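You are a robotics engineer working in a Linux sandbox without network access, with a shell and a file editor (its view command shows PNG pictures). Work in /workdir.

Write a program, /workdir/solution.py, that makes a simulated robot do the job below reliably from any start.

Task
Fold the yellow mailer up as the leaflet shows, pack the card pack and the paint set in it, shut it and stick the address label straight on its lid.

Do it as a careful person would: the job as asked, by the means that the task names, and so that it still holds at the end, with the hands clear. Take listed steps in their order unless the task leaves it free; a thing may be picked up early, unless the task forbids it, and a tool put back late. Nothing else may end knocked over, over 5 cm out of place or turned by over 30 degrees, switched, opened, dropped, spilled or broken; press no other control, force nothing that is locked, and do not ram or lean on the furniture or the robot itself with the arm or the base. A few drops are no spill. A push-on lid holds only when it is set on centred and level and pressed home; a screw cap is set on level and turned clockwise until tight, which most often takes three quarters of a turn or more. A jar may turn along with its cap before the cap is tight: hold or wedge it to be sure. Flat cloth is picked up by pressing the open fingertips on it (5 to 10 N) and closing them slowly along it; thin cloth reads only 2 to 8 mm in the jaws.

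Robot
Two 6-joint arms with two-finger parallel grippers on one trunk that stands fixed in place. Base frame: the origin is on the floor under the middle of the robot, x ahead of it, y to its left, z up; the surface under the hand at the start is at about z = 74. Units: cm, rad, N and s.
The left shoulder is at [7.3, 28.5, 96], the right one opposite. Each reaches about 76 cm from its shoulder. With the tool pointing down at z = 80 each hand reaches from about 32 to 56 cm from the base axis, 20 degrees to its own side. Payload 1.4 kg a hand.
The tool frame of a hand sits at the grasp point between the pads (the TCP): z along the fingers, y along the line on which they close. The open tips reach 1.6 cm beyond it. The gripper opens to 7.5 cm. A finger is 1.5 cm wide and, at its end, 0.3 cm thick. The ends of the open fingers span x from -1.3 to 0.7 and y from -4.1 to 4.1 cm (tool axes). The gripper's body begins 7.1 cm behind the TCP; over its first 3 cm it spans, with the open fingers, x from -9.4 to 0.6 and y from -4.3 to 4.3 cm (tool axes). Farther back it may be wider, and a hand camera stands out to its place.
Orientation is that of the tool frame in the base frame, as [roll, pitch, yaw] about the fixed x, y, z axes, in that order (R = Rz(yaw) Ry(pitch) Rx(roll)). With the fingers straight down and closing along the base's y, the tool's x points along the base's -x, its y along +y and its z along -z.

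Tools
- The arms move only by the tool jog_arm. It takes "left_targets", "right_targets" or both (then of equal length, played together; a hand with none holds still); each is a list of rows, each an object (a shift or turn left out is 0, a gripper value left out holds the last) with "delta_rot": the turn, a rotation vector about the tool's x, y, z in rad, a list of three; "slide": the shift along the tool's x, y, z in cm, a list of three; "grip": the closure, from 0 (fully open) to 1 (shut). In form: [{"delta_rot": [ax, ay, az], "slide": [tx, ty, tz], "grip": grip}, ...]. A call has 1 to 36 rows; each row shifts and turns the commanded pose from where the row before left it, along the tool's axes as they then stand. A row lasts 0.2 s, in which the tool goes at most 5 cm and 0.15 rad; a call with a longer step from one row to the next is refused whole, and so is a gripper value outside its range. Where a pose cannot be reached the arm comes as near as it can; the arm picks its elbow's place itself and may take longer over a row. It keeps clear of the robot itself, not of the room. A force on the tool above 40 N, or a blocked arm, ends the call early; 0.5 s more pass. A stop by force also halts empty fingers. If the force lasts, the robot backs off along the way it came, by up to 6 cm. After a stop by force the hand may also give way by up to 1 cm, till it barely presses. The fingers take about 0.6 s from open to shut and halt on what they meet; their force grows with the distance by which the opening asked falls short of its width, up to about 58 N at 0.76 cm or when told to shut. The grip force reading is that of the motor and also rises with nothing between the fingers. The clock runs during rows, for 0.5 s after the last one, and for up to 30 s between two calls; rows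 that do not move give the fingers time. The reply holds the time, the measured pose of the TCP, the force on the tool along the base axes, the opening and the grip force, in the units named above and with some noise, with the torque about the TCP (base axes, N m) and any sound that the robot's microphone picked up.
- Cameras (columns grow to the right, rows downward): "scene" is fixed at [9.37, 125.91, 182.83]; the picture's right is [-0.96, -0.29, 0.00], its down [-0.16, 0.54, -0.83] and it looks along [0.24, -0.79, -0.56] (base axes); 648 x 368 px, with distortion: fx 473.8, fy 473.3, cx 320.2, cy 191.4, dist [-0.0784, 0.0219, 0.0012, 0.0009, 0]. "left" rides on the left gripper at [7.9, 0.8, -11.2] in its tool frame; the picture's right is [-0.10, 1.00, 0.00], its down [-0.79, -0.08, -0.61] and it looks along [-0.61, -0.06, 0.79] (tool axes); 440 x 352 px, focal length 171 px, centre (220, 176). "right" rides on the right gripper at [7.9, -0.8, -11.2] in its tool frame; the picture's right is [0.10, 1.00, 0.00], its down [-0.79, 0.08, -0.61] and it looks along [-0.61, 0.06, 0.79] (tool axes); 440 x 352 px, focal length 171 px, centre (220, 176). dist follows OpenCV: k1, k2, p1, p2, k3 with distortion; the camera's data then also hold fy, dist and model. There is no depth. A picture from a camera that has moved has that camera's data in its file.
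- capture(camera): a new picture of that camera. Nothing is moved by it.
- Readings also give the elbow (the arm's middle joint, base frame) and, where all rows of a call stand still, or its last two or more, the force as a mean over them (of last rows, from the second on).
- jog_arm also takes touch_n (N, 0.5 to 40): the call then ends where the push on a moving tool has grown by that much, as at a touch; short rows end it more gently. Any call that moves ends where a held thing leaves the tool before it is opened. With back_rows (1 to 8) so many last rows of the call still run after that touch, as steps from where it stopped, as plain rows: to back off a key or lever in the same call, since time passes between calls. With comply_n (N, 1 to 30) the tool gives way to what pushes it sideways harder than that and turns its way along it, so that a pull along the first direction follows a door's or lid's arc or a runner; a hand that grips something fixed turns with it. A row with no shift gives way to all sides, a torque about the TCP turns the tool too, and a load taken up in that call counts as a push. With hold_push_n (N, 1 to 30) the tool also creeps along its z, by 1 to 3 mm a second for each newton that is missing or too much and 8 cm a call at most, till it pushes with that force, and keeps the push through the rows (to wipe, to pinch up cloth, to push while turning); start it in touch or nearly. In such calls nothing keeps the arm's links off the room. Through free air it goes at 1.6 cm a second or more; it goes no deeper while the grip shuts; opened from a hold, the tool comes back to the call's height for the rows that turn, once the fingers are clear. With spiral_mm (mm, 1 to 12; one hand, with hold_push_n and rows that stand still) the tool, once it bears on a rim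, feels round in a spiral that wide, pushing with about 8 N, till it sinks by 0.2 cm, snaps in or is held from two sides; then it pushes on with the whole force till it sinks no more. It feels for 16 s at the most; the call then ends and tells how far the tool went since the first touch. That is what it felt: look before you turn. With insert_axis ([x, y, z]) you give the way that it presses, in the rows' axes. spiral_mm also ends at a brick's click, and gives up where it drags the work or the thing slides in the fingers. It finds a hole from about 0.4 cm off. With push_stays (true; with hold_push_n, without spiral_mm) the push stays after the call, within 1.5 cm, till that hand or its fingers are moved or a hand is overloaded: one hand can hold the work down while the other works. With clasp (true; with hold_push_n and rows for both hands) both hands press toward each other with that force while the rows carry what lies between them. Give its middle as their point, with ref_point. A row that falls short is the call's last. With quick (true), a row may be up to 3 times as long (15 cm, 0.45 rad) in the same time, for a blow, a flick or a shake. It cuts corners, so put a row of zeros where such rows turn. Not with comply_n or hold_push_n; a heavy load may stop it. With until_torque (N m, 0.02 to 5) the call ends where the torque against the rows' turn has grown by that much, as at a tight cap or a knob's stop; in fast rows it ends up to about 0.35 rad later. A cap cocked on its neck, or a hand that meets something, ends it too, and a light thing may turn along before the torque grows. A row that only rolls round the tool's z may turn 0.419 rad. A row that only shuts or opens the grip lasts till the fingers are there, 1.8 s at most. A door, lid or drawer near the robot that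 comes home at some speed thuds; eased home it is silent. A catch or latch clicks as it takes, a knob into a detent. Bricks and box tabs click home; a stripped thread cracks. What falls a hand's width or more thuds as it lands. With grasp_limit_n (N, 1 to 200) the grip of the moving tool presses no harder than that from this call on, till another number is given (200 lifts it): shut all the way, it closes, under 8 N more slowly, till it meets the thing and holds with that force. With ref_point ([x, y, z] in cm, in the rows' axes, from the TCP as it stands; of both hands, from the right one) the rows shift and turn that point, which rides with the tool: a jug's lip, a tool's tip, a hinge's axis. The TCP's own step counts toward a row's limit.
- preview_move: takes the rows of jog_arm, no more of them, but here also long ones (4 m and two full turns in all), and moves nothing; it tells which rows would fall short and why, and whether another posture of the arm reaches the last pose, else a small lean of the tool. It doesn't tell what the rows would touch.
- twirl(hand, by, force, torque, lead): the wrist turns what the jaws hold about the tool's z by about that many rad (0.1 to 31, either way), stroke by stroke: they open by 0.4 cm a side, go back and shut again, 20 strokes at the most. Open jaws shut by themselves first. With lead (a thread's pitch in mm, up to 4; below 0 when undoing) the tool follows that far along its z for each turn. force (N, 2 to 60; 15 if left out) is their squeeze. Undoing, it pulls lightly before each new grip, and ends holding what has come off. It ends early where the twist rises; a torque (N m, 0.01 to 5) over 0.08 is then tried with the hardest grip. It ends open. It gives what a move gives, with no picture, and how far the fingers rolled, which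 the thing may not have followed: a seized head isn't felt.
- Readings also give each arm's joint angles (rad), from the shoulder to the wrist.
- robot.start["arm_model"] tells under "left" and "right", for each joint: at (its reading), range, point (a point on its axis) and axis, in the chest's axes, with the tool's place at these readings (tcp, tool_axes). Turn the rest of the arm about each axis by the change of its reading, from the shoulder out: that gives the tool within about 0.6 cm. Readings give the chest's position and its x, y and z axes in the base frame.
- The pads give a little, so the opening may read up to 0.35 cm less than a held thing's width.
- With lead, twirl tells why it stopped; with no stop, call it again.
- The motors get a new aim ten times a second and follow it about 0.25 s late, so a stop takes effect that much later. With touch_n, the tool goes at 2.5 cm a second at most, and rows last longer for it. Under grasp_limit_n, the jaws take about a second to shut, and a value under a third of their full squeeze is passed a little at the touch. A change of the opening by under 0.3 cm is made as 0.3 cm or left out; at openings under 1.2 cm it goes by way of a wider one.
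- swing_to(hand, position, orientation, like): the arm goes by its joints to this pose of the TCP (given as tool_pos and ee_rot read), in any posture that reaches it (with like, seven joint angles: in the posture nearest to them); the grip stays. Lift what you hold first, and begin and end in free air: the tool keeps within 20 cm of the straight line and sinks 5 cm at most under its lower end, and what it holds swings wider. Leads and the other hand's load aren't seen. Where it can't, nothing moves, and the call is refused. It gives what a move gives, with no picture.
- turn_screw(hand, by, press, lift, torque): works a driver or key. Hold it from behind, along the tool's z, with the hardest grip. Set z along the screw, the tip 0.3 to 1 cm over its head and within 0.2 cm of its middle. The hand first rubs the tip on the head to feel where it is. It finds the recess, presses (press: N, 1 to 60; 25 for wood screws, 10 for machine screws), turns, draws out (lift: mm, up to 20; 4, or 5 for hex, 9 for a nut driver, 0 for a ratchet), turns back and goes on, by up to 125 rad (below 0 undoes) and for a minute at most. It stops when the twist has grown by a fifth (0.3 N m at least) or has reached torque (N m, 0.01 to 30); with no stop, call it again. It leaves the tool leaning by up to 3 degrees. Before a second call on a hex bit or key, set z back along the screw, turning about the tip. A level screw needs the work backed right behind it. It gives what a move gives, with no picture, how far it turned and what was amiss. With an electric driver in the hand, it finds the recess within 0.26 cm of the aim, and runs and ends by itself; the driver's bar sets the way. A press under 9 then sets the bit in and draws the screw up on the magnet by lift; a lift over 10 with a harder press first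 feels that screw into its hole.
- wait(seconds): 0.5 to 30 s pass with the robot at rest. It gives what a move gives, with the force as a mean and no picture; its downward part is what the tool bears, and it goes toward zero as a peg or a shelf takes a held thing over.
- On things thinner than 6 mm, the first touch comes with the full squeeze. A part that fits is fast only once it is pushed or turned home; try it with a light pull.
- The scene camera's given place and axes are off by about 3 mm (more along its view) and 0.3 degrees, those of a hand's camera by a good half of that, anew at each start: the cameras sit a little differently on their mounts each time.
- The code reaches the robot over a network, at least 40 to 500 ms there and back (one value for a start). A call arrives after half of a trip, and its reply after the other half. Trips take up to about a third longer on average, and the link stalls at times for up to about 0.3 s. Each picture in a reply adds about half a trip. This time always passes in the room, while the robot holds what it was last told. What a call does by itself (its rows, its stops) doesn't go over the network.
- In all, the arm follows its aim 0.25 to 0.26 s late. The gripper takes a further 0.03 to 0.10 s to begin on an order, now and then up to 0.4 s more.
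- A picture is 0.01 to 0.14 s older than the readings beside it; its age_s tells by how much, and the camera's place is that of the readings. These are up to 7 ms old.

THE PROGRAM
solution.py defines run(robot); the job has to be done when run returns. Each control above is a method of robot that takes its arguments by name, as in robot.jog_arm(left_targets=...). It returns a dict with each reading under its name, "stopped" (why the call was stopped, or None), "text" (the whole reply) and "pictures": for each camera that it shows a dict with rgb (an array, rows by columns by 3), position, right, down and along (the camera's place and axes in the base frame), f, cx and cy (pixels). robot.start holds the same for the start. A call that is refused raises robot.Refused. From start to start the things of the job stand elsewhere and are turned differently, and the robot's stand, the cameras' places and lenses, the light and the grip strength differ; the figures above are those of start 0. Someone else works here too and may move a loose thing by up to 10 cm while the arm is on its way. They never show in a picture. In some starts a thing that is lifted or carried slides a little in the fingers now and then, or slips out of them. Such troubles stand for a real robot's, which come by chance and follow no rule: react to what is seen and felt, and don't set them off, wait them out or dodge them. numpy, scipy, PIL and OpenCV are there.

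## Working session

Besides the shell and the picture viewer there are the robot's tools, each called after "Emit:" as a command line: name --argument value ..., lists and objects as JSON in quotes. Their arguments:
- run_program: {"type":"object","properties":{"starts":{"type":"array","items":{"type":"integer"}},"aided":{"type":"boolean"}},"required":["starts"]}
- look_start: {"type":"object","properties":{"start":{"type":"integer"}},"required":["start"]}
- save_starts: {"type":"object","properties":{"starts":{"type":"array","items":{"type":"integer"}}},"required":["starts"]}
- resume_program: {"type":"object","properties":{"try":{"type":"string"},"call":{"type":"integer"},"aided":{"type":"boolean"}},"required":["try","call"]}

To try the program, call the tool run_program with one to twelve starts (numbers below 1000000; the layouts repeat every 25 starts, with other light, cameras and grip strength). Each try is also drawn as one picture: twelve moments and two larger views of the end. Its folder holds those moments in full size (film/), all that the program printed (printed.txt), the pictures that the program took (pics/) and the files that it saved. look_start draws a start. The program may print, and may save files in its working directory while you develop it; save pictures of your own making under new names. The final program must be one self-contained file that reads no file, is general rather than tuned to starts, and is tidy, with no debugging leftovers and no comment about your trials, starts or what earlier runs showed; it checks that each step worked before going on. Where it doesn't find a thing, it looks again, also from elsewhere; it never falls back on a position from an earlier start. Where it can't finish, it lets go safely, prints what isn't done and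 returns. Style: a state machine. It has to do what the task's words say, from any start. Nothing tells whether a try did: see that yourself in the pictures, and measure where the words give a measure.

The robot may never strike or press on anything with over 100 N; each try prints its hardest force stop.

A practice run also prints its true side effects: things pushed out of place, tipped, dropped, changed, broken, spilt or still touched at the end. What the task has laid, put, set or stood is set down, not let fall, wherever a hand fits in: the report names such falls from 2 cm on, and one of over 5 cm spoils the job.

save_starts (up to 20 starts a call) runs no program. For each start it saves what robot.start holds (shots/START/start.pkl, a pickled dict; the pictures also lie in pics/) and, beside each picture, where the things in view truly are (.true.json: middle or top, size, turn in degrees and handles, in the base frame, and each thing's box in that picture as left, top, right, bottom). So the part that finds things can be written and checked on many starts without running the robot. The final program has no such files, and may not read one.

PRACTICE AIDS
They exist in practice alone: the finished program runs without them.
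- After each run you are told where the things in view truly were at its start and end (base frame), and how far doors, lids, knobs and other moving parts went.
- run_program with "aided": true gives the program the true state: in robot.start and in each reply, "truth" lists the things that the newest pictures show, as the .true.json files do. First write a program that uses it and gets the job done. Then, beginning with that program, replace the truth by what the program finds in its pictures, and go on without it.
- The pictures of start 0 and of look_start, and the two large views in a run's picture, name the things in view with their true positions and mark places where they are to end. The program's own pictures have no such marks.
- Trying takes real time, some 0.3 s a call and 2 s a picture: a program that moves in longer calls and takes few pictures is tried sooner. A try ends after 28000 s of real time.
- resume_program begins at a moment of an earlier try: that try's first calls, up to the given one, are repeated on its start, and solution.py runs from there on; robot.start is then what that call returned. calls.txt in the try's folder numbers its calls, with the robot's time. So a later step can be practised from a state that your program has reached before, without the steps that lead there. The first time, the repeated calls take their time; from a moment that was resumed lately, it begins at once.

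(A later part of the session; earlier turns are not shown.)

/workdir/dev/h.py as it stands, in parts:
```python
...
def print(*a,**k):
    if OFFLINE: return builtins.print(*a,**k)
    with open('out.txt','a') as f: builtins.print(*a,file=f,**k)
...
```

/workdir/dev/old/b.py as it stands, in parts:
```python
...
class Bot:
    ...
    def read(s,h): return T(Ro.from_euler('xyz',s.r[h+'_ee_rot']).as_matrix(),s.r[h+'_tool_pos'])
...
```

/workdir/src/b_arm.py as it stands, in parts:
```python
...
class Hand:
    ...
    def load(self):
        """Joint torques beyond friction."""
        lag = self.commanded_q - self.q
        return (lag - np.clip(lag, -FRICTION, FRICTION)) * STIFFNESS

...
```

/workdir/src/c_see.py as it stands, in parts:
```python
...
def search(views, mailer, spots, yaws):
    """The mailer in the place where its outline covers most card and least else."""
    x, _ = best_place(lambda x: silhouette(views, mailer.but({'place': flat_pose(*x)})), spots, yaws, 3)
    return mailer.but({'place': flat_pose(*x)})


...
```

```bash
cd /workdir/dev; python3 - <<'E'
import pickle,numpy as np
L=lambda v:{**pickle.load(open('/tmp/ev7_%s_0.pkl'%v,'rb')),**pickle.load(open('/tmp/ev7_%s_1.pkl'%v,'rb'))}
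A,D=L('a:0.0'),L('a:0.1')
for f in sorted(A):
    a,d=A[f][2],D[f][2]
    e={n:(round(a['err'][n][0]),round(a['err'][n][1]),round(d['err'][n][0]),round(d['err'][n][1])) for n in a['err'] if max(abs(a['err'][n][0]),abs(d['err'][n][0]))>19}
    if e or np.hypot(*a['off'][:2])>.65: print(f[14:-4],A[f][0],np.round(a['off'],2),a['nv'],e)
E
```

```text
076_start80/look_0632 fold the left wing [ 0.2  -0.    0.65] 2 {('wing', 1): (21, 6, 21, 6)}
076_start80/look_0635 fold the left wing [-0.13  0.27  0.53] 2 {('wing', 1): (23, 5, 23, 5)}
076_start80/look_0640 fold the left wing [ 0.26 -0.08  0.18] 2 {('wing', 1): (23, 6, 23, 6)}
076_start80/look_0645 fold the left wing [ 0.24 -0.    0.62] 2 {('wing', 1): (23, 6, 23, 6)}
076_start80/look_0648 make room to finish [ 0.04  0.14 -0.46] 2 {('wing', 1): (26, 5, 26, 5)}
076_start80/look_0659 make room to finish [0.07 0.19 0.  ] 2 {('wing', 1): (26, 5, 26, 5)}
076_start80/look_0662 fold the left wing [ 0.02  0.27 -0.98] 2 {('wing', 1): (22, 4, 22, 4)}
076_start80/look_0667 fold the left wing [ 0.36 -0.05  0.32] 2 {('wing', 1): (22, 6, 22, 6)}
076_start84/look_0567 roll the first side wall over [-0.06  0.19  0.59] 2 {('front ear', 1): (39, 20, 39, 20)}
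076_start84/look_0788 shut the lid [ 0.03 -0.03  0.03] 4 {('wing', 1): (21, 8, 21, 8)}
076_start88/look_0695 fold the left wing [0.14 0.11 0.5 ] 2 {('wing', 1): (20, 8, 20, 8)}
076_start88/look_0700 fold the left wing [-0.46  0.07  0.38] 2 {('wing', 1): (19, 7, 19, 7)}
076_start89/look_0797 fold the right wing [1.34 0.32 0.24] 2 {('wing', 1): (37, 6, 40, 5)}
076_start89/look_0804 fold the right wing [-0.06  0.03  1.51] 2 {('wing', 1): (34, 12, 34, 12)}
076_start93/look_0594 fold the right wing [1.3  0.08 0.42] 2 {('wing', 1): (30, 3, 31, 2)}
076_start93/look_0601 fold the right wing [-0.19 -0.21  0.14] 2 {('wing', 1): (45, 16, 45, 16)}
076_start93/look_0634 fold the left wing [ 0.03 -0.18  0.25] 2 {('wing', 1): (19, 7, 19, 7)}
076_start93/look_0637 fold the left wing [-0.23  0.02  0.36] 2 {('wing', 1): (20, 4, 20, 4)}
076_start93/look_0647 fold the left wing [-0.04 -0.14  0.09] 2 {('wing', 1): (19, 7, 19, 7)}
077_start100/look_0561 fold the right wing [ 1.3   0.24 -0.47] 2 {}
077_start100/look_0576 fold the left wing [-0.    0.81 -0.16] 2 {}
077_start102/look_0623 fold the right wing [ 1.8   0.34 -0.2 ] 2 {}
077_start102/look_0645 fold the tuck flap [-0.22  0.09 -0.06] 2 {('wing', 1): (20, 7, 20, 7)}
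077_start102/look_0657 fold the tuck flap [-0.34  0.02  0.15] 2 {('wing', 1): (20, 11, 20, 10)}
077_start104/look_0690 fold the left wing [-0.11  0.95  0.13] 2 {}
077_start105/look_0560 fold the left wing [0.06 1.02 0.03] 2 {}
077_start106/look_0264 fold the first ears in [0.05 0.29 0.44] 2 {'front': (-23, 6, 3, 0)}
077_start106/look_0664 fold the right wing [ 0.06  0.09 -1.46] 2 {('wing', 1): (42, 16, 10, 12)}
077_start106/look_0666 fold the right wing [ 0.02  0.04 -0.76] 3 {('wing', 1): (38, 15, 8, 2)}
077_start106/look_0691 fold the left wing [0.04 1.08 0.16] 2 {}
077_start107/look_0608 fold the left wing [-0.04  0.83  0.04] 2 {}
077_start96/look_0689 shut the lid [-0.05 -0.16 -0.22] 4 {'tuck': (26, 10, 26, 10)}
077_start97/look_0585 fold the right wing [ 0.39 -0.74 -6.49] 2 {('wing', 1): (70, 10, 73, 8)}
077_start97/look_0587 fold the right wing [ 0.27 -0.65 -6.1 ] 3 {}
077_start97/look_0597 fold the right wing [0.17 1.07 0.3 ] 2 {}
077_start97/look_0653 shut the lid [-0.11 -0.05 -0.56] 4 {('wing', -1): (-23, 15, -23, 15)}
077_start98/look_0618 fold the tuck flap [0.17 0.11 0.11] 2 {('wing', 1): (20, 5, 20, 5)}
077_start99/look_0574 fold the left wing [-0.12  0.65  0.14] 2 {}
```

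```bash
cd /workdir; python3 - <<'E'
import re,glob
for f in sorted(glob.glob('runs/07[5-7]_*/out.txt')):
    L=open(f).read().split('\n'); st=None; pk=None; box=None; last=None; lay=False
    for l in L:
        m=re.search(r'> take the label (\w+) \((.*?)\)',l)
        if m: st=m[1][0]+' '+m[2]; box=None
        m=re.search(r'NOTICE #\d+ label True true (\S+) (\S+) (\S+) z81.5 off (\S+ \S+ \S+)',l)
        if m: pk=m[4]; at=m[1]+' '+m[2]
        if 'pin the label' in l: lay=True
        m=re.search(r'LOOK.* off (\S+ \S+ \S+)',l)
        if m and st and not lay: box=m[1]
        m=re.search(r'NOTICE #\d+ label \w+ true .* z80.\d off (.*?) dz.*in box frame (.*)',l)
        if m and not last: last=m[2]+'   seen off '+m[1]
    if last: print(f[5:17],st,'| at',at,'| pick off',pk,'| box off',box,'| end',last)
E
```

```text
075_start72/ l 46, 0, -1 | at 51.7 23.7 | pick off 0.06 -0.04 -0.5° | box off -0.04 0.12 0.2° | end -0.40 0.20 0.8°   seen off -0.20 -0.08 0.5°
075_start74/ l 38, 0, -1 | at 47.1 37.1 | pick off 0.14 0.01 0.3° | box off -0.05 0.02 -0.0° | end 0.08 -0.21 0.5°   seen off 0.32 0.02 1.3°
075_start75/ l 62, 0, -1 | at 37.7 21.8 | pick off 0.30 -0.02 0.3° | box off 0.04 -0.04 -0.2° | end -0.30 1.57 -0.2°   seen off 0.36 -0.15 1.8°
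075_start77/ l 46, 0, -1 | at 43.6 22.9 | pick off -0.03 0.12 -0.3° | box off -0.10 0.05 -0.3° | end -0.39 -0.12 0.0°   seen off -0.42 -0.06 2.7°
075_start79/ l 46, 20, 1 | at 44.2 36.7 | pick off -0.03 -0.01 0.8° | box off 0.13 -0.12 0.1° | end -0.29 0.34 1.4°   seen off -0.02 0.03 0.3°
075_start83/ l 62, 0, -1 | at 32.1 36.5 | pick off 0.40 0.04 0.0° | box off 0.00 0.03 -0.2° | end -0.39 -0.23 -1.2°   seen off 0.11 0.01 1.0°
076_start80/ l 46, 0, -1 | at 48.2 20.2 | pick off 0.27 -0.15 0.1° | box off 0.14 -0.09 0.5° | end -0.49 -0.10 0.5°   seen off 0.33 -0.13 1.1°
076_start84/ l 46, 0, -1 | at 46.7 28.9 | pick off 0.22 -0.13 -0.9° | box off 0.02 0.01 -0.1° | end -0.80 0.02 1.2°   seen off 0.04 -0.34 0.6°
076_start91/ l 54, 0, -1 | at 41.1 22.3 | pick off 0.13 0.21 -0.8° | box off 0.01 0.23 0.1° | end -0.14 0.89 -0.2°   seen off 0.22 -0.12 0.7°
076_start93/ l 46, 0, -1 | at 42.1 21.4 | pick off 0.17 -0.39 -0.5° | box off -0.00 -0.22 0.1° | end -0.40 -0.05 0.5°   seen off 0.18 -0.32 1.0°
077_start100 l 54, 0, -1 | at 37.7 21.8 | pick off 0.43 0.00 -0.2° | box off 0.29 -0.01 0.4° | end -0.32 0.69 0.4°   seen off 0.15 -0.33 2.8°
077_start101 l 46, 0, -1 | at 43.0 29.3 | pick off 0.15 -0.19 -0.2° | box off -0.14 -0.01 0.4° | end -0.44 0.84 1.5°   seen off -0.10 -0.47 -1.6°
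077_start102 l 38, 0, -1 | at 43.7 22.8 | pick off 0.05 0.39 -0.0° | box off -0.10 0.08 -0.1° | end -0.39 0.07 0.5°   seen off 0.01 -0.33 1.3°
077_start103 l 46, 20, 1 | at 35.2 31.4 | pick off 0.11 0.40 -0.4° | box off 0.28 -0.11 -0.5° | end 0.12 -0.38 -1.0°   seen off 0.08 -0.02 0.8°
077_start104 l 46, 20, 1 | at 44.3 36.6 | pick off 0.09 0.11 -0.5° | box off 0.15 -0.18 0.2° | end -0.42 -0.40 1.5°   seen off 0.27 -0.14 0.6°
077_start105 l 46, 0, -1 | at 47.7 20.1 | pick off 0.12 -0.15 0.5° | box off 0.16 0.02 0.5° | end -0.10 0.70 0.3°   seen off 0.26 -0.26 4.1°
077_start106 l 54, 0, -1 | at 38.4 25.6 | pick off 0.15 0.28 -0.2° | box off 0.08 0.04 -0.2° | end -0.30 0.80 0.7°   seen off 0.38 -0.36 4.8°
077_start107 l 38, 0, -1 | at 49.9 19.0 | pick off 0.04 0.27 -1.1° | box off -0.01 0.03 0.1° | end -0.31 0.49 0.3°   seen off 0.09 -0.03 2.9°
077_start97/ l 46, 0, -1 | at 51.6 23.8 | pick off 0.10 0.04 -0.1° | box off 0.05 0.05 -0.1° | end -0.38 0.56 0.5°   seen off -0.21 -0.40 4.4°
077_start99/ l 38, 0, -1 | at 47.1 37.1 | pick off 0.20 0.02 -0.1° | box off -0.11 -0.14 0.1° | end 0.20 0.20 0.6°   seen off -0.20 -0.16 0.1°
```

```bash
cd /workdir; wc -l src/*; cat src/b_arm.py
```

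```text
   331 src/a_geo.py
   319 src/b_arm.py
   396 src/c_see.py
   102 src/c_spot.py
   236 src/c_watch.py
   520 src/d_fold.py
   151 src/e_pack.py
   106 src/f_label.py
   440 src/g_job.py
  2601 total


# ---------------------------------------------------------------- moving

class Trouble(Exception):
    """A step could not be done as planned; the job looks again and retries."""


class NoRoom(Trouble):
    """The arms cannot do a step with the mailer where it is."""


# A true tool pose, the jaws' opening, and the force and moment to exert there.
Target = namedtuple('Target', 'pose opening push', defaults=(None, np.zeros(6)))
OUT_OF_REACH = 'a pose was out of reach'
USUAL_ERRORS = np.r_[np.zeros(18), 0, 0.001, -0.0005, 0.009, 0.013, 0.006]


def pressing(M, opening, force, side=0.0):
    """Target that exerts a force with the fingertips, `side` cm off the middle."""
    lever = M[:3, :3] @ vec(0, side, TIP) / 100
    return Target(M, opening, np.r_[force, np.cross(lever, force)])


class Hand:
    """One arm: its readings, its calibration and what it was last told."""

    def __init__(self, side, reply):
        self.side, self.name = side, 'left' if side > 0 else 'right'
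        self.errors = USUAL_ERRORS.copy()
        self.parking = pose(aim(vec(0.15, -0.25 * side, -1), vec(-1, 0.8 * side, 0)), (31, 30 * side, 95))
        self.busy = None
        self.casts = []
        self.cargo = np.zeros((0, 4))
        self.update(reply)
        self.rebase()
        self.mount = inv(self.read) @ camera_of(reply['pictures'][self.name])

    def update(self, reply):
        R = Rotation.from_euler('xyz', reply[self.name + '_ee_rot']).as_matrix()
        self.read = pose(R, reply[self.name + '_tool_pos'])
        self.q = inverse(self.side, self.read)[0]
        self.opening = reply[self.name + '_opening']

    def rebase(self):
        """Take the measured pose as the commanded one, as the robot does after a stop."""
        self.commanded, self.commanded_q, self.wanted_q = self.read, self.q, self.q
        self.lead, self.trim, self.checks = np.zeros(6), np.zeros(6), 0
        self.target = Target(self.pose, self.opening)

    def check(self):
        """In free air the readings show what is commanded, which a stop leaves a little uncertain."""
        shown = chain(self.side, self.q + self.lead)[0]
        self.checks = 1 + self.checks * np.all(np.less(distance(self.commanded, shown), (1, 0.04)))
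        self.commanded = blend(self.commanded, shown, max(1 / self.checks, 0.15))
        self.commanded_q = inverse(self.side, self.commanded)[0]

    @property
    def load(self):
        """Joint torques beyond friction."""
        lag = self.commanded_q - self.q
        return (lag - np.clip(lag, -FRICTION, FRICTION)) * STIFFNESS

    @property
    def pose(self):
        return true_pose(self.side, self.q, self.errors, self.load)

    def tip(self, side=0):
        return apply(self.pose, (0, side * self.opening / 2, TIP))

    def joints_for(self, M):
        """The joint readings at which the tool truly has this pose."""
        read = M
        for _ in range(3):
            q, _ = inverse(self.side, read)
            read = chain(self.side, q)[0] @ inv(true_pose(self.side, q, self.errors)) @ M
        return inverse(self.side, read)[0]

    def room(self, M):
        """How far poses are from the arm's limits, in a measure like centimetres."""
        q, slack = inverse(self.side, M)
        q = q - self.errors[:6]
        return np.minimum(20 * np.minimum(q - LIMITS[:, 0], LIMITS[:, 1] - q).min(-1), 2 * slack) - 1.2

    def balls(self, M=None):
        return arm_balls(self.side, self.target.pose if M is None else M, self.target.opening)

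    def command(self, target):
        """Pose to command for a target: ahead of it by the friction and the load."""
        q = self.joints_for(target.pose)
        self.lead = np.clip(self.lead + 3 * (q - self.wanted_q), -FRICTION, FRICTION)
        self.wanted_q, self.target = q, target
        load = torques(self.side, q, target.push[:3], target.pose[:3, 3], target.push[3:])
        q = q + self.lead + self.trim + load * (1 / STIFFNESS + self.errors[18:24])
        self.commanded_q = np.clip(q, LIMITS[:, 0] + 0.01, LIMITS[:, 1] - 0.01)
        return chain(self.side, self.commanded_q)[0]

    def line(self, targets, speed, spin):
        """Targets at even steps along straight lines."""
        steps, last = [], self.target
        for goal in targets:
            goal = goal if isinstance(goal, Target) else Target(goal)
            if goal.opening is None:
                goal = goal._replace(opening=last.opening)
            shift, angle = distance(last.pose, goal.pose)
            count = int(np.ceil(max(shift / speed, angle / spin, abs(goal.opening - last.opening) / 1.5,
                                    np.abs(goal.push - last.push).max() / (3.5 if goal.push[2] < last.push[2] else 6), 0.5)))
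            for t in np.arange(1, count + 1) / count:
                steps.append(Target(blend(last.pose, goal.pose, t), last.opening * (1 - t) + goal.opening * t,
                                    last.push * (1 - t) + goal.push * t))
            last = goal
        return steps


def block(M, size):
    """An obstacle: a box that stands on the pose M."""
    return inv(M @ pose(None, (0, 0, size[2] / 2))), vec(*size) / 2


def outside(obstacle, points):
    """Distance of points from an obstacle."""
    into, half = obstacle
    beyond = np.abs(apply(into, points)) - half
    return np.linalg.norm(np.maximum(beyond, 0), axis=-1) + np.minimum(beyond.max(-1), 0)


FIXTURES = {'table': block(flat_pose(60, 0, 0, TABLE - 10), (120, 240, 10)),
            'trunk': block(flat_pose(0, 0, 0, 60), (34.5, 87, 26.5)),
            'leaflet': block(flat_pose(78, 0, 0), (22, 200, 30)),
            'unseen': block(flat_pose(45, 0, 0), (60, 240, 9))}


class Arms:
    """Both arms, with a map of what they must keep clear of."""

    def __init__(self, robot):
        self.robot = robot
        self.hands = {side: Hand(side, robot.start) for side in (1, -1)}
        self.obstacles = dict(FIXTURES)
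        self.mailer = Mailer(np.eye(4))
        self.clicks = 0
        self.random = np.random.default_rng(0)

    def other(self, hand):
        return self.hands[-hand.side]

    def expect(self, condition, complaint):
        if not condition:
            raise Trouble(complaint)

    def take(self, reply, moving):
        """Note a reply. A stop cancels what both arms were told; a hand that only held something down presses anew."""
        for hand in self.hands.values():
            hand.update(reply)
        self.clicks += str(reply.get('heard')).count('click')
        if reply['stopped'] or 'pose is now the measured' in reply['text']:
            resting = {hand: hand.target for hand in self.hands.values() if hand not in moving}
            for hand in self.hands.values():
                hand.rebase()
            for hand, target in resting.items():
                hand.target = hand.target._replace(opening=target.opening)
                if target.push.any():
                    self.play({hand: hand.line([target], 2, 0.1)})
        return reply

    def wait(self, seconds):
        self.take(self.robot.wait(seconds=seconds), [hand for hand in self.hands.values() if hand.target.push[2] < -20])

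    def play(self, paths, **options):
        """Run targets, one a row. Gives what went wrong, if anything; a push may aim beyond the arm's reach."""
        rows, short = {hand: [] for hand in paths}, False
        pressed = any(target.push.any() for hand, path in paths.items() for target in [hand.target, *path])
        for i in range(max(map(len, paths.values()))):
            goals = {hand: hand.command(path[min(i, len(path) - 1)]) for hand, path in paths.items()}
            gaps = np.array([distance(hand.commanded, M) for hand, M in goals.items()])
            count = int(np.ceil(max((gaps / (4.8, 0.145)).max(), 0.5)))
            for hand, M in goals.items():
                begin = hand.commanded
                for t in np.arange(1, count + 1) / count:
                    step = inv(hand.commanded) @ blend(begin, M, t)
                    hand.commanded = hand.commanded @ step
                    rows[hand].append({'slide': step[:3, 3].tolist(), 'delta_rot': rotvec(step[:3, :3]).tolist(),
                                       'grip': float(np.clip(1 - hand.target.opening / OPEN, 0, 1))})
                hand.commanded = M
        for i in range(0, max(map(len, rows.values())), 36):
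            batch = {hand.name + '_targets': mine[i:i + 36] for hand, mine in rows.items()}
            reply = self.take(self.robot.jog_arm(**batch, **options), paths)
            if reply['stopped']:
                return reply['stopped']
            short = short or 'short by' in reply['text']
        if short:
            for hand in paths:
                hand.checks = 0
                if not pressed:
                    hand.rebase()
        return OUT_OF_REACH if short and not pressed else None

    def move(self, hand, *targets, speed=2.0, spin=0.1, loose=False, **options):
        """Straight lines through targets. A stop is trouble, but a `loose` hand may lose its hold or fall short."""
        steps = hand.line(targets, speed, spin)
        for _ in range(4):
            stop = self.play({hand: steps}, **options)
            if not stop or loose and stop == OUT_OF_REACH:
                return
            if 'left the tool' not in stop or hand.name in stop and not loose:
                break
            nearest = np.argmin([distance(hand.pose, step.pose) @ vec(1, 15) for step in steps])
            steps = hand.line(steps[min(nearest + 1, len(steps) - 1):], speed, spin)
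        raise Trouble(stop)

    def jaws(self, hand, opening, **options):
        """Work the fingers and leave the arm as it is told."""
        rows = [{'grip': float(1 - opening / OPEN)}] * 2
        self.take(self.robot.jog_arm(**{hand.name + '_targets': rows}, **options), [hand])
        hand.target = hand.target._replace(opening=opening)

    def settle(self, hand, tolerance=0.12):
        """In free air, take out what is left between the tool and its target."""
        for _ in range(3):
            shift, angle = distance(hand.pose, hand.target.pose)
            if shift < tolerance and angle < 0.012:
                return
            miss = hand.wanted_q - hand.q
            lead = np.where(np.abs(miss) > 0.0015, np.sign(miss) * FRICTION, hand.lead)
            hand.trim = np.clip(hand.trim + 0.8 * miss * (lead * hand.lead > 0), -0.02, 0.02)
            hand.lead = lead
            self.move(hand, hand.target)

    # -- clearance and routes

    def clearance(self, hand, poses, opening, frames, touching=(), partner=None):
        """For each pose, the least gap of an arm from itself, the room, the mailer's panels and the other arm.

        The fingers may meet whatever `touching` names; the table stands for flat panels, too."""
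        balls = arm_balls(hand.side, poses, opening)
        centres = np.concatenate([balls, apply(poses, hand.cargo[:, :3])], 1)
        radii = np.r_[RADII, hand.cargo[:, 3]]
        gaps = panel_gaps(frames, centres) - radii
        met = np.array([name in touching for name in NAMES]) | ('table' in touching) & (frames[..., 2, 2] > 0.995)
        gaps[..., :FINGERS] += 99 * met[..., None]
        gaps = [gaps.min((1, 2)), own_gap(balls)]
        for name, obstacle in self.obstacles.items():
            gaps.append((outside(obstacle, centres) - radii)[:, FINGERS * (name in touching):].min(1))
        if partner is not None:
            apart = cdist(centres.reshape(-1, 3), partner.reshape(-1, 3)) - np.resize(RADII, partner.size // 3)
            gaps.append((apart.min(1).reshape(len(poses), -1) - radii).min(1) - 1)
        return np.min(gaps, axis=0)

    def route(self, hand, goal, opening):
        """A path of poses to the goal that is straight in the joints between a few waypoints."""
        begin, side = hand.target.pose, hand.side
        gaps = partial(self.clearance, hand, opening=max(opening, hand.target.opening),
                       frames=self.mailer.frames, partner=self.other(hand).balls())
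        ends = np.array([begin, goal])
        tight = gaps(ends)

        def leg(a, b):
            count = int(np.ceil(max(np.abs((b - a) * (50, 50, 40, 32, 28, 22)).sum() / 4.5, 1)))
            poses = chain(side, np.linspace(a, b, count + 1)[1:])[0]
            need = (tight - 0.3 + 0.15 * cdist(poses[:, :3, 3], ends[:, :3, 3])).min(1)
            return list(poses) if np.all(gaps(poses) >= np.minimum(need, 2.0)) else None

        draw, rest, joints = self.random.uniform, vec(0.1, 0.1, 1.4, 1.2, 1.57, 0), inverse(side, ends)[0]
        low, high = np.minimum(LIMITS[:, 0] + 0.12, joints.min(0)), np.maximum(LIMITS[:, 1] - 0.12, joints.max(0))
        for attempt in range(500):
            lifts = np.maximum(draw(-0.3, 1, 3), 0) * min(attempt / (1 + len(hand.cargo)), 15)
            stops = [inverse(side, shifted(M, lift * Z))[0] for M, lift in zip(ends, lifts)]
            middle = stops[0] + (stops[1] - stops[0]) * draw(0.2, 0.8)
            if attempt % 3 == 1:
                stops.insert(1, inverse(side, shifted(chain(side, middle)[0], (draw(-16, 2), draw(-6, 6), lifts[2])))[0])
            elif attempt % 3 == 2 and attempt > 12 * (1 + len(hand.cargo)):
                stops.insert(1, middle + (rest - middle) * draw(0, 1.2, 6))
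            stops = [joints[0], *np.clip(stops, low, high), joints[1]]
            path = []
            for a, b in zip(stops, stops[1:]):
                poses = leg(a, b)
                if poses is None:
                    break
                path += poses
            else:
                return path
        raise NoRoom('no free way for the %s hand' % hand.name)

    def travel(self, hand, goal, opening=None):
        """Go through free air to a pose."""
        opening = hand.target.opening if opening is None else opening
        path, kept = self.route(hand, goal, opening), [hand.target.pose]
        for M, after in zip(path, path[1:]):
            shift, angle = distance(kept[-1], after)
            if shift > 4.3 or angle > 0.125:
                kept.append(M)
        hand.trim = np.zeros(6)
        half = max(len(kept) // 2, 3)
        self.move(hand, *kept[1:half], *(Target(M, opening) for M in kept[half:] + [goal]), speed=4.5, spin=0.135)
        if not len(hand.cargo):
            hand.check()

    def park(self, hand):
        """If the other hand is in the way and holds nothing down, that one goes first."""
        other = self.other(hand)
        if distance(hand.target.pose, hand.parking)[0] > 1:
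            try:
                self.travel(hand, hand.parking, 0)
            except NoRoom:
                self.expect(not other.busy, 'the %s hand is hemmed in' % hand.name)
                self.travel(other, other.parking, 0)
                self.travel(hand, hand.parking, 0)

    def leeway(self, hand, poses, opening, mailer):
        """How far poses are from the arm's limits and from all that is not between or under the fingers."""
        touching = [*NAMES, *self.obstacles.keys() - {'trunk'}]
        return np.minimum(hand.room(poses), self.clearance(hand, poses, opening, mailer.frames, touching, self.other(hand).balls()))

    def withdraw(self, hand, M):
        """Draw the fingers back along themselves, and upward where the arm cannot go that far."""
        backs, merits = (7, 5, 3.2, 1.5), (0.3, 0.2, 0.1, -0.9)
        ways = np.array([(back_off(M, min(by, 3)), shifted(back_off(M, by), (7 - by) * Z)) for by in backs])
        rooms = self.leeway(hand, ways.reshape(-1, 4, 4), hand.target.opening, self.mailer).reshape(-1, 2).min(1)
        self.move(hand, *ways[np.argmax(np.minimum(rooms, 0) + merits)], loose=True)
```

```bash
cd /workdir; cat src/g_job.py
```

```text
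# ---------------------------------------------------------------- the job

RIGHT, LEFT = 1, -1
FIRST, SECOND = 1, -1
ROOMY, DRAG_EFFORT, IMPOSSIBLE = 4, 4, 1000
HANDLES = ['front', *product(('inner', 'back ear'), (RIGHT, LEFT))]


class Job(Labeller):
    """The states of the job. Each does nothing that is done already, and raises Trouble if it did not work."""

    first = None    # the side that is folded first

    def angle(self, name):
        return self.mailer.angles[name]

    def hand_at(self, side):
        """The hand next to a side of the mailer."""
        return self.hands[-side]

    def park_both(self):
        for hand in sorted(self.hands.values(), key=lambda hand: -hand.pose[2, 3]):
            self.park(hand)

    # -- getting ready

    def find_mailer(self):
        self.park_both()
        views = [self.view(self.shoot(hand)) for hand in self.hands.values()] + [self.scene_view()]
        self.mailer = search(views, Mailer(np.eye(4)), list(product((30, 40, 50), (-15, -5, 5, 15))), range(0, 360, 20))
        shapes = apply(self.mailer.frames, CORNERS)
        self.expect(silhouette(views, self.mailer) > 0.3 * sum(view.total(view.clear, shapes) for view in views) + 500,
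               'the flat mailer is not to be seen')

    def calibrate(self):
        """Picture the flat mailer from high up, map the table, then go on from lower down."""
        shots = [self.shoot(hand) for hand in self.hands.values()]
        for count, height, passes in ((3, 14, (True, False)), (7, 5, (True, False))):
            for hand in self.hands.values():
                self.tour(hand, count, height, shots)
            shots += [self.shoot(hand) for hand in self.hands.values()]
            self.expect(self.fit_arms(shots, passes) > 0.8, 'the mailer moved while it was being measured')
            self.survey()
            self.park_both()

    def place_mailer(self, phase):
        """Drag the mailer to where the states of a phase have most room, unless they have enough where it is."""
        if self.angle('lid') > 45:
            return
        stay = Rehearsal(self, self.mailer.place).effort(phase) + ROOMY * max(self.setbacks - 1, 0)
        stay += 20 * self.crowding(self.mailer.place, -0.5)
        if stay < ROOMY:
            return
        efforts = [(stay - DRAG_EFFORT, None)]
        for place in self.work_places():
            efforts.append((Rehearsal(self, place).effort(phase), place))
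            if sum(effort < IMPOSSIBLE for effort, _ in efforts) > 4:
                break
        least, goal = min(efforts, key=lambda pair: pair[0])
        if goal is None:
            return
        for attempt in range(1, 9):
            self.free_hands()
            self.drag(self.slide_path(goal))
            miss = max(distance(self.mailer.place, goal) / vec(1, 0.05))
            if miss < 0.9 or miss < 3.5 and Rehearsal(self, self.mailer.place).effort(phase) < least + 1.5 * attempt:
                return
        raise Trouble('the mailer does not follow')

    def drag(self, path):
        """Pull the mailer along a path by the flap that serves best."""
        costs = {}
        for name in HANDLES:
            flat = self.angle(name) < FLIPPED - 4
            if name in self.locked and name != 'front' or flat and not self.imagine(self.mailer, self.plan_flip, name):
                continue
            way = self.imagine(self.mailer.but({name: FLIPPED}) if flat else self.mailer, self.plan_drag, name, path)
            if way:
                costs[name] = way.cost + 0.7 * flat
                if costs[name] < 3:
                    break
        self.expect(costs, 'no flap to drag the mailer by')
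        name = min(costs, key=costs.get)
        self.loosen(name)
        way = self.plan_drag(name, path)
        self.pinch(name, way)
        self.lead(way.hand, way.settings[-1], press=1)
        self.relax(way.hand, [name], 1)
        self.let_go(way.hand)
        self.look(thorough=True)

    # -- folding

    def loosen(self, name):
        """Get a flap's edge off the table."""
        if self.angle(name) < FLIPPED - 4:
            way = self.plan_flip(name)
            self.arrive(way)
            for dip in (5.5, 8, 4, 10):
                self.flip(name, way, dip)
                self.look(thorough=True)
                if self.angle(name) >= FLIPPED - 4:
                    return
            raise Trouble('a flap does not come off the table')

    def crease(self, name):
        """Bend a flap well past upright, so that it stays half up."""
        if self.angle(name) < 50:
            self.loosen(name)
            goals = (120, 110, 100) if name == 'front' else (140, 132, 124, 116)
            way = self.plan_pinch(name, self.hands.values(), ALONG[kind(name)][:2 + (name != 'front')],
                               [[{name: angle}] for angle in goals])
            self.pinch(name, way)
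            self.lead(way.hand, way.settings[-1], press=5.5)
            self.relax(way.hand, [name], 3)
            self.let_go(way.hand)
            self.look(thorough=True)
            self.expect(self.angle(name) > 42, 'a flap has not taken its crease')

    def push_up(self, name, side, angle, spot, wanted, usual):
        """Sweep a flap round until it stays at the wanted angle, or nearly; `usual` is how a sweep leaves the flaps."""
        hand = self.hand_at(side)
        for _ in range(2):
            if self.angle(name) < wanted and name not in self.locked:
                self.sweep(name, self.steadied(hand, self.plan_sweep, name, hand, angle, spot))
                self.bent.update(usual)
                self.mailer = self.mailer.but(usual)
                self.look(thorough=True)
        self.expect(self.angle(name) > wanted - 8, 'a flap does not stay up')

    def stand_front(self):
        """Also settles which side is folded first: the one that leaves the nearer hand to hoist the back wall."""
        if self.first is None:
            side = RIGHT if apply(self.mailer.place, 9 * Y)[1] > 0 else LEFT
            self.push_up('front', side, 162, (-4 * side, 4.8), 81, {'front': 83, ('front ear', RIGHT): -8, ('front ear', LEFT): -8})
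            self.first = side

    def fold_ears(self, which):
        side = which * self.first
        front, back = ('front ear', side), ('back ear', side)
        if self.angle(('outer', side)) < 35:
            self.push_up(front, side, 148, (-1.6 * side, 4), 79, {front: 87})
            self.push_up(back, side, 152, (0, 4), 80, {back: 87})

    def raise_side(self, which):
        side = which * self.first
        hand, outer, inner = self.hand_at(side), ('outer', side), ('inner', side)
        if self.angle(outer) < 35:
            stories = [[{outer: 48, inner: angle - 48}, {outer: 96, inner: angle - 96}] for angle in (120, 108, 96)]
            way = self.steadied(hand, self.plan_pinch, inner, [hand], (0, 2, -2), stories, 2.4, side * vec(0, 12, 25, 35, 45))
            self.pinch(inner, way)
            self.lead(hand, way.settings[-1])
            self.relax(hand, [outer, inner])
            self.let_go(hand)
            self.look(thorough=True)
            self.expect(self.angle(outer) >= 35, 'a side wall does not stay up')

    def plan_hoist(self, side):
        """A pinch on a back ear that raises the back wall by a stage, or from half way up to the top."""
        now = self.angle('back')
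        goals = [95] if now > 15 else []
        goals += [angle for angle in (87, 79, 71, 62, 54) if (now + 15) / 0.58 < angle < now + 65]
        return self.plan_pinch(('back ear', side), [self.hand_at(side)], (side, 0), [[{'back': angle}] for angle in goals],
                               2.8, -side * vec(0, 10, 20, 30, 40, 50))

    def raise_back(self):
        """One hand holds the front wall upright; the other hoists the back wall by its ear, and keeps hold."""
        if self.locked:
            return
        side = -self.first
        hand, helper, ear = self.hand_at(side), self.hand_at(-side), ('back ear', side)
        self.lift_off(hand)
        brace = self.plan_pinch('front', [helper], [5 * side], [[{'front': 89}]], 2.4, side * vec(15, 25))
        self.pinch('front', brace)
        self.lead(helper, brace.settings[-1], press=3)
        self.lead(helper, [{}], press=10)
        for _ in range(6):
            way = self.plan_hoist(side)
            self.pinch(ear, way)
            if way.settings[-1][0]['back'] > 90:
                break
            self.lead(hand, way.settings[-1], press=3)
            self.relax(hand, ['back', ear], 2)
            self.let_go(hand)
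            self.look(thorough=True)
        else:
            raise Trouble('the back wall does not come up')
        self.lead(hand, [{}], press=4)
        self.relax(helper, ['front'], 2)
        self.let_go(helper)
        self.park(helper)
        self.lead(hand, way.settings[-1], press=4)
        self.lead(hand, [{'back': 97}], press=9)
        self.mailer = self.mailer.but({'back': 90})

    def roll_side(self, which):
        """Roll a side wall over its ears and click its tabs home; the other hand holds the back wall or the other side."""
        side = which * self.first
        hand, helper = self.hand_at(side), self.hand_at(-side)
        if ('outer', side) in self.locked:
            return
        if which == FIRST:
            self.lead(helper, [{'back': 88}], press=9)
        plan = self.plan_roll if which == FIRST else partial(self.steadied, hand, self.plan_roll)
        self.roll(side, plan(hand, side))
        self.seat(hand, side)
        parts = ['front', 'back', *product(SIDE_PARTS, [side])]
        self.locked.update(parts)
        self.mailer = self.mailer.but({**dict.fromkeys(parts, 90), 'lid': 0})
        (self.let_go if which == FIRST else self.lift_off)(helper)
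        self.hold(hand, hand.target.pose)
        if which == SECOND:
            self.lift_off(hand)
        self.look(thorough=True)

    # -- packing, shutting and labelling

    def in_box(self, name, M):
        return np.all(np.abs(apply(inv(self.mailer.place) @ M, solid(SIZES[name]))[:, :2]) < (9.2, 6.4))

    def pack(self, name):
        if name in self.aboard:
            return
        self.confirm(name)
        if not self.in_box(name, self.things[name]):
            way = self.plan_pack(name)
            self.pick(name, way)
            self.stow(name, way.hand, way.settings[1])
            self.look(thorough=True)
            self.confirm(name)
            self.expect(self.in_box(name, self.things[name]), 'the %s is not in the box' % name)
        self.aboard[name] = inv(self.mailer.place) @ self.things.pop(name)
        self.obstacles.pop(name, None)
        self.astray.discard(name)

    def fold_wing(self, side):
        if self.angle('lid') < 45:
            self.push_up(('wing', side), side, 156, (side, 4), 86, {('wing', side): 93})
            self.lift_off(self.hand_at(-side))

    def fold_tuck(self):
        if self.angle('tuck') < 45:
            self.crease_tuck(self.plan_tuck())
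            self.look(thorough=True)
            self.expect(self.angle('tuck') > 40, 'the tuck flap has not taken its crease')

    def shut_lid(self):
        if self.angle('lid') < 82:
            self.shut(self.plan_shut())
            self.park_both()
            self.look(thorough=True)
            self.expect(self.angle('lid') >= 82, 'the lid does not stay shut')
        self.locked.update(NAMES)
        self.mailer = self.seen = self.mailer.but({'lid': 90, 'tuck': 90})

    def stick_label(self):
        if 'label' in self.aboard:
            return
        if not self.carried:
            self.confirm('label')
            if not self.on_lid(self.things['label']):
                self.peel(self.plan_peel())
        if self.carried:
            self.lay()
            self.look()
            self.confirm('label')
        self.expect(self.on_lid(self.things['label']), 'the label is not on the lid')
        self.astray.discard('label')
        self.aboard['label'] = inv(self.mailer.place) @ self.things.pop('label')

    def on_lid(self, M):
        return distance(M, self.label_spot())[0] < 5

    def press_label(self):
        self.rub(self.plan_rub())
        self.park_both()
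        self.things['label'] = self.mailer.place @ self.aboard.pop('label')
        self.look()
        self.stick_label()

    # -- after trouble

    def free_hands(self):
        """Put back goods that are carried, let go of the mailer and park."""
        for hand, (name, grip, source) in list(self.carried.items()):
            if name in GOODS and hand.opening > 3:
                with suppress(Trouble):
                    self.travel(hand, shifted(source, 3.5 * Z))
                    self.set_down(hand, source, grip)
            if name in GOODS and hand in self.carried:
                self.hand_over(hand)
            if name in self.things:
                self.astray.add(name)
        for hand in sorted(self.hands.values(), key=lambda hand: hand.busy is not None):
            with suppress(Trouble):
                if hand.busy is True:
                    self.lift_off(hand)
                elif hand not in self.carried:
                    self.back_out(hand)
        self.park_both()

    def back_out(self, hand):
        """Open a hand that may have a flap between its fingers, and draw it back."""
        M, (held, *_), hand.busy = hand.pose, hand.busy or [None], None
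        if held:
            self.mailer = self.mailer.but({name: self.rests[name] for name in (held, PANELS[held][0])})
        if held or self.clearance(hand, M[None], hand.opening, self.mailer.frames) < 3:
            gape = Target(M, OPEN if hand.opening > 0.8 else 3)
            self.move(hand, Target(M, hand.opening), gape, gape, loose=True, grasp_limit_n=200)
            self.withdraw(hand, M)

    def recover(self):
        self.free_hands()
        if self.table_edge:
            self.locked.discard('lid')
            self.doubts = np.maximum(self.doubts, 12)
            self.look(thorough=True)
            if self.astray:
                for name in list(self.things):
                    self.seek(name, self.things[name])


class Rehearsal(Job):
    """The job in thought, with the mailer in some place: every move goes as planned."""

    def __init__(self, job, place):
        vars(self).update(deepcopy({**vars(job), 'robot': None, 'views': []}))
        self.costs = [0]
        if place is not job.mailer.place:
            self.mailer = job.mailer.but({'place': place})
            for hand in self.hands.values():
                hand.busy = None

    def effort(self, phase):
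        """How cramped the states of a phase are; very much so for each that cannot be reached."""
        for done, (action, *arguments) in enumerate(phase.values()):
            try:
                action(self, *arguments)
            except Trouble:
                return IMPOSSIBLE * (len(phase) - done) + DRAG_EFFORT
        return np.sum(np.maximum(np.subtract(self.costs, 1.5), 0) ** 2)

    def choose(self, *arguments, **options):
        way = super().choose(*arguments, **options)
        self.costs.append(way.cost)
        return way

    def move(self, hand, *targets, **options):
        hand.target = hand.line(targets[-1:], np.inf, np.inf)[-1]
        hand.opening = max(hand.target.opening, CARD)

    def travel(self, hand, goal, opening=None):
        self.move(hand, Target(goal, opening))

    def notice(self, name, expected=None):
        return expected, True

    def skip(self, *arguments, **options):
        pass

    expect = play = jaws = wait = settle = look = confirm = seat = skip


# The states, phase by phase. After trouble the machine goes back to the start of the phase.
PHASES = {
    'get ready': {
        'find the mailer': (Job.find_mailer,),
        'calibrate the arms': (Job.calibrate,)},
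    'crease': {
        'crease the front wall': (Job.crease, 'front'),
        'crease the right back ear': (Job.crease, ('back ear', RIGHT)),
        'crease the left back ear': (Job.crease, ('back ear', LEFT)),
        'crease the right inner wall': (Job.crease, ('inner', RIGHT)),
        'crease the left inner wall': (Job.crease, ('inner', LEFT))},
    'fold the first side': {
        'stand the front wall up': (Job.stand_front,),
        'fold the first ears in': (Job.fold_ears, FIRST),
        'raise the first side wall': (Job.raise_side, FIRST),
        'raise the back wall': (Job.raise_back,),
        'roll the first side wall over': (Job.roll_side, FIRST)},
    'fold the second side': {
        'fold the second ears in': (Job.fold_ears, SECOND),
        'raise the second side wall': (Job.raise_side, SECOND),
        'roll the second side wall over': (Job.roll_side, SECOND)},
    'pack': {
        'pack the card pack': (Job.pack, 'card pack'),
        'pack the paint set': (Job.pack, 'paint set')},
    'finish': {
        'fold the right wing': (Job.fold_wing, RIGHT),
        'fold the left wing': (Job.fold_wing, LEFT),
        'fold the tuck flap': (Job.fold_tuck,),
        'shut the lid': (Job.shut_lid,),
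        'stick the label on': (Job.stick_label,),
        'press the label down': (Job.press_label,)}}
TRIES = 5


def state_table():
    """state: (action and its arguments, next state, state after trouble)."""
    rows = []
    for title, phase in PHASES.items():
        states = {'make room to ' + title: (Job.place_mailer, phase), **phase} if rows else phase
        rows += [(state, action, next(iter(states))) for state, action in states.items()]
    return {state: (action, after[0], back) for (state, action, back), after in zip(rows, rows[1:] + [[None]])}


STATES = state_table()


def work(job, state):
    """Run the machine from a state on. Gives the state that it had to give up in, if any."""
    failures, troubled = Counter(), False
    while state:
        (action, *arguments), onward, back = STATES[state]
        try:
            if troubled:
                job.recover()
            job.setbacks = max(failures.values(), default=0)
            action(job, *arguments)
            failures[state], state, troubled = 0, onward, False
        except (Trouble, job.robot.Refused) as error:
            print('Could not %s: %s.' % (state, error))
            failures[state] += 1
            if failures[state] >= TRIES:
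                return state
            state, troubled = back, True
    return None


def run(robot):
    job, order = Job(robot), list(STATES)
    stuck = work(job, order[0])
    if stuck:
        with suppress(Trouble, robot.Refused):
            job.free_hands()
        print('Not done: %s.' % ', '.join(order[order.index(stuck):]))
    else:
        print('The mailer is folded, packed, shut and labelled.')
```

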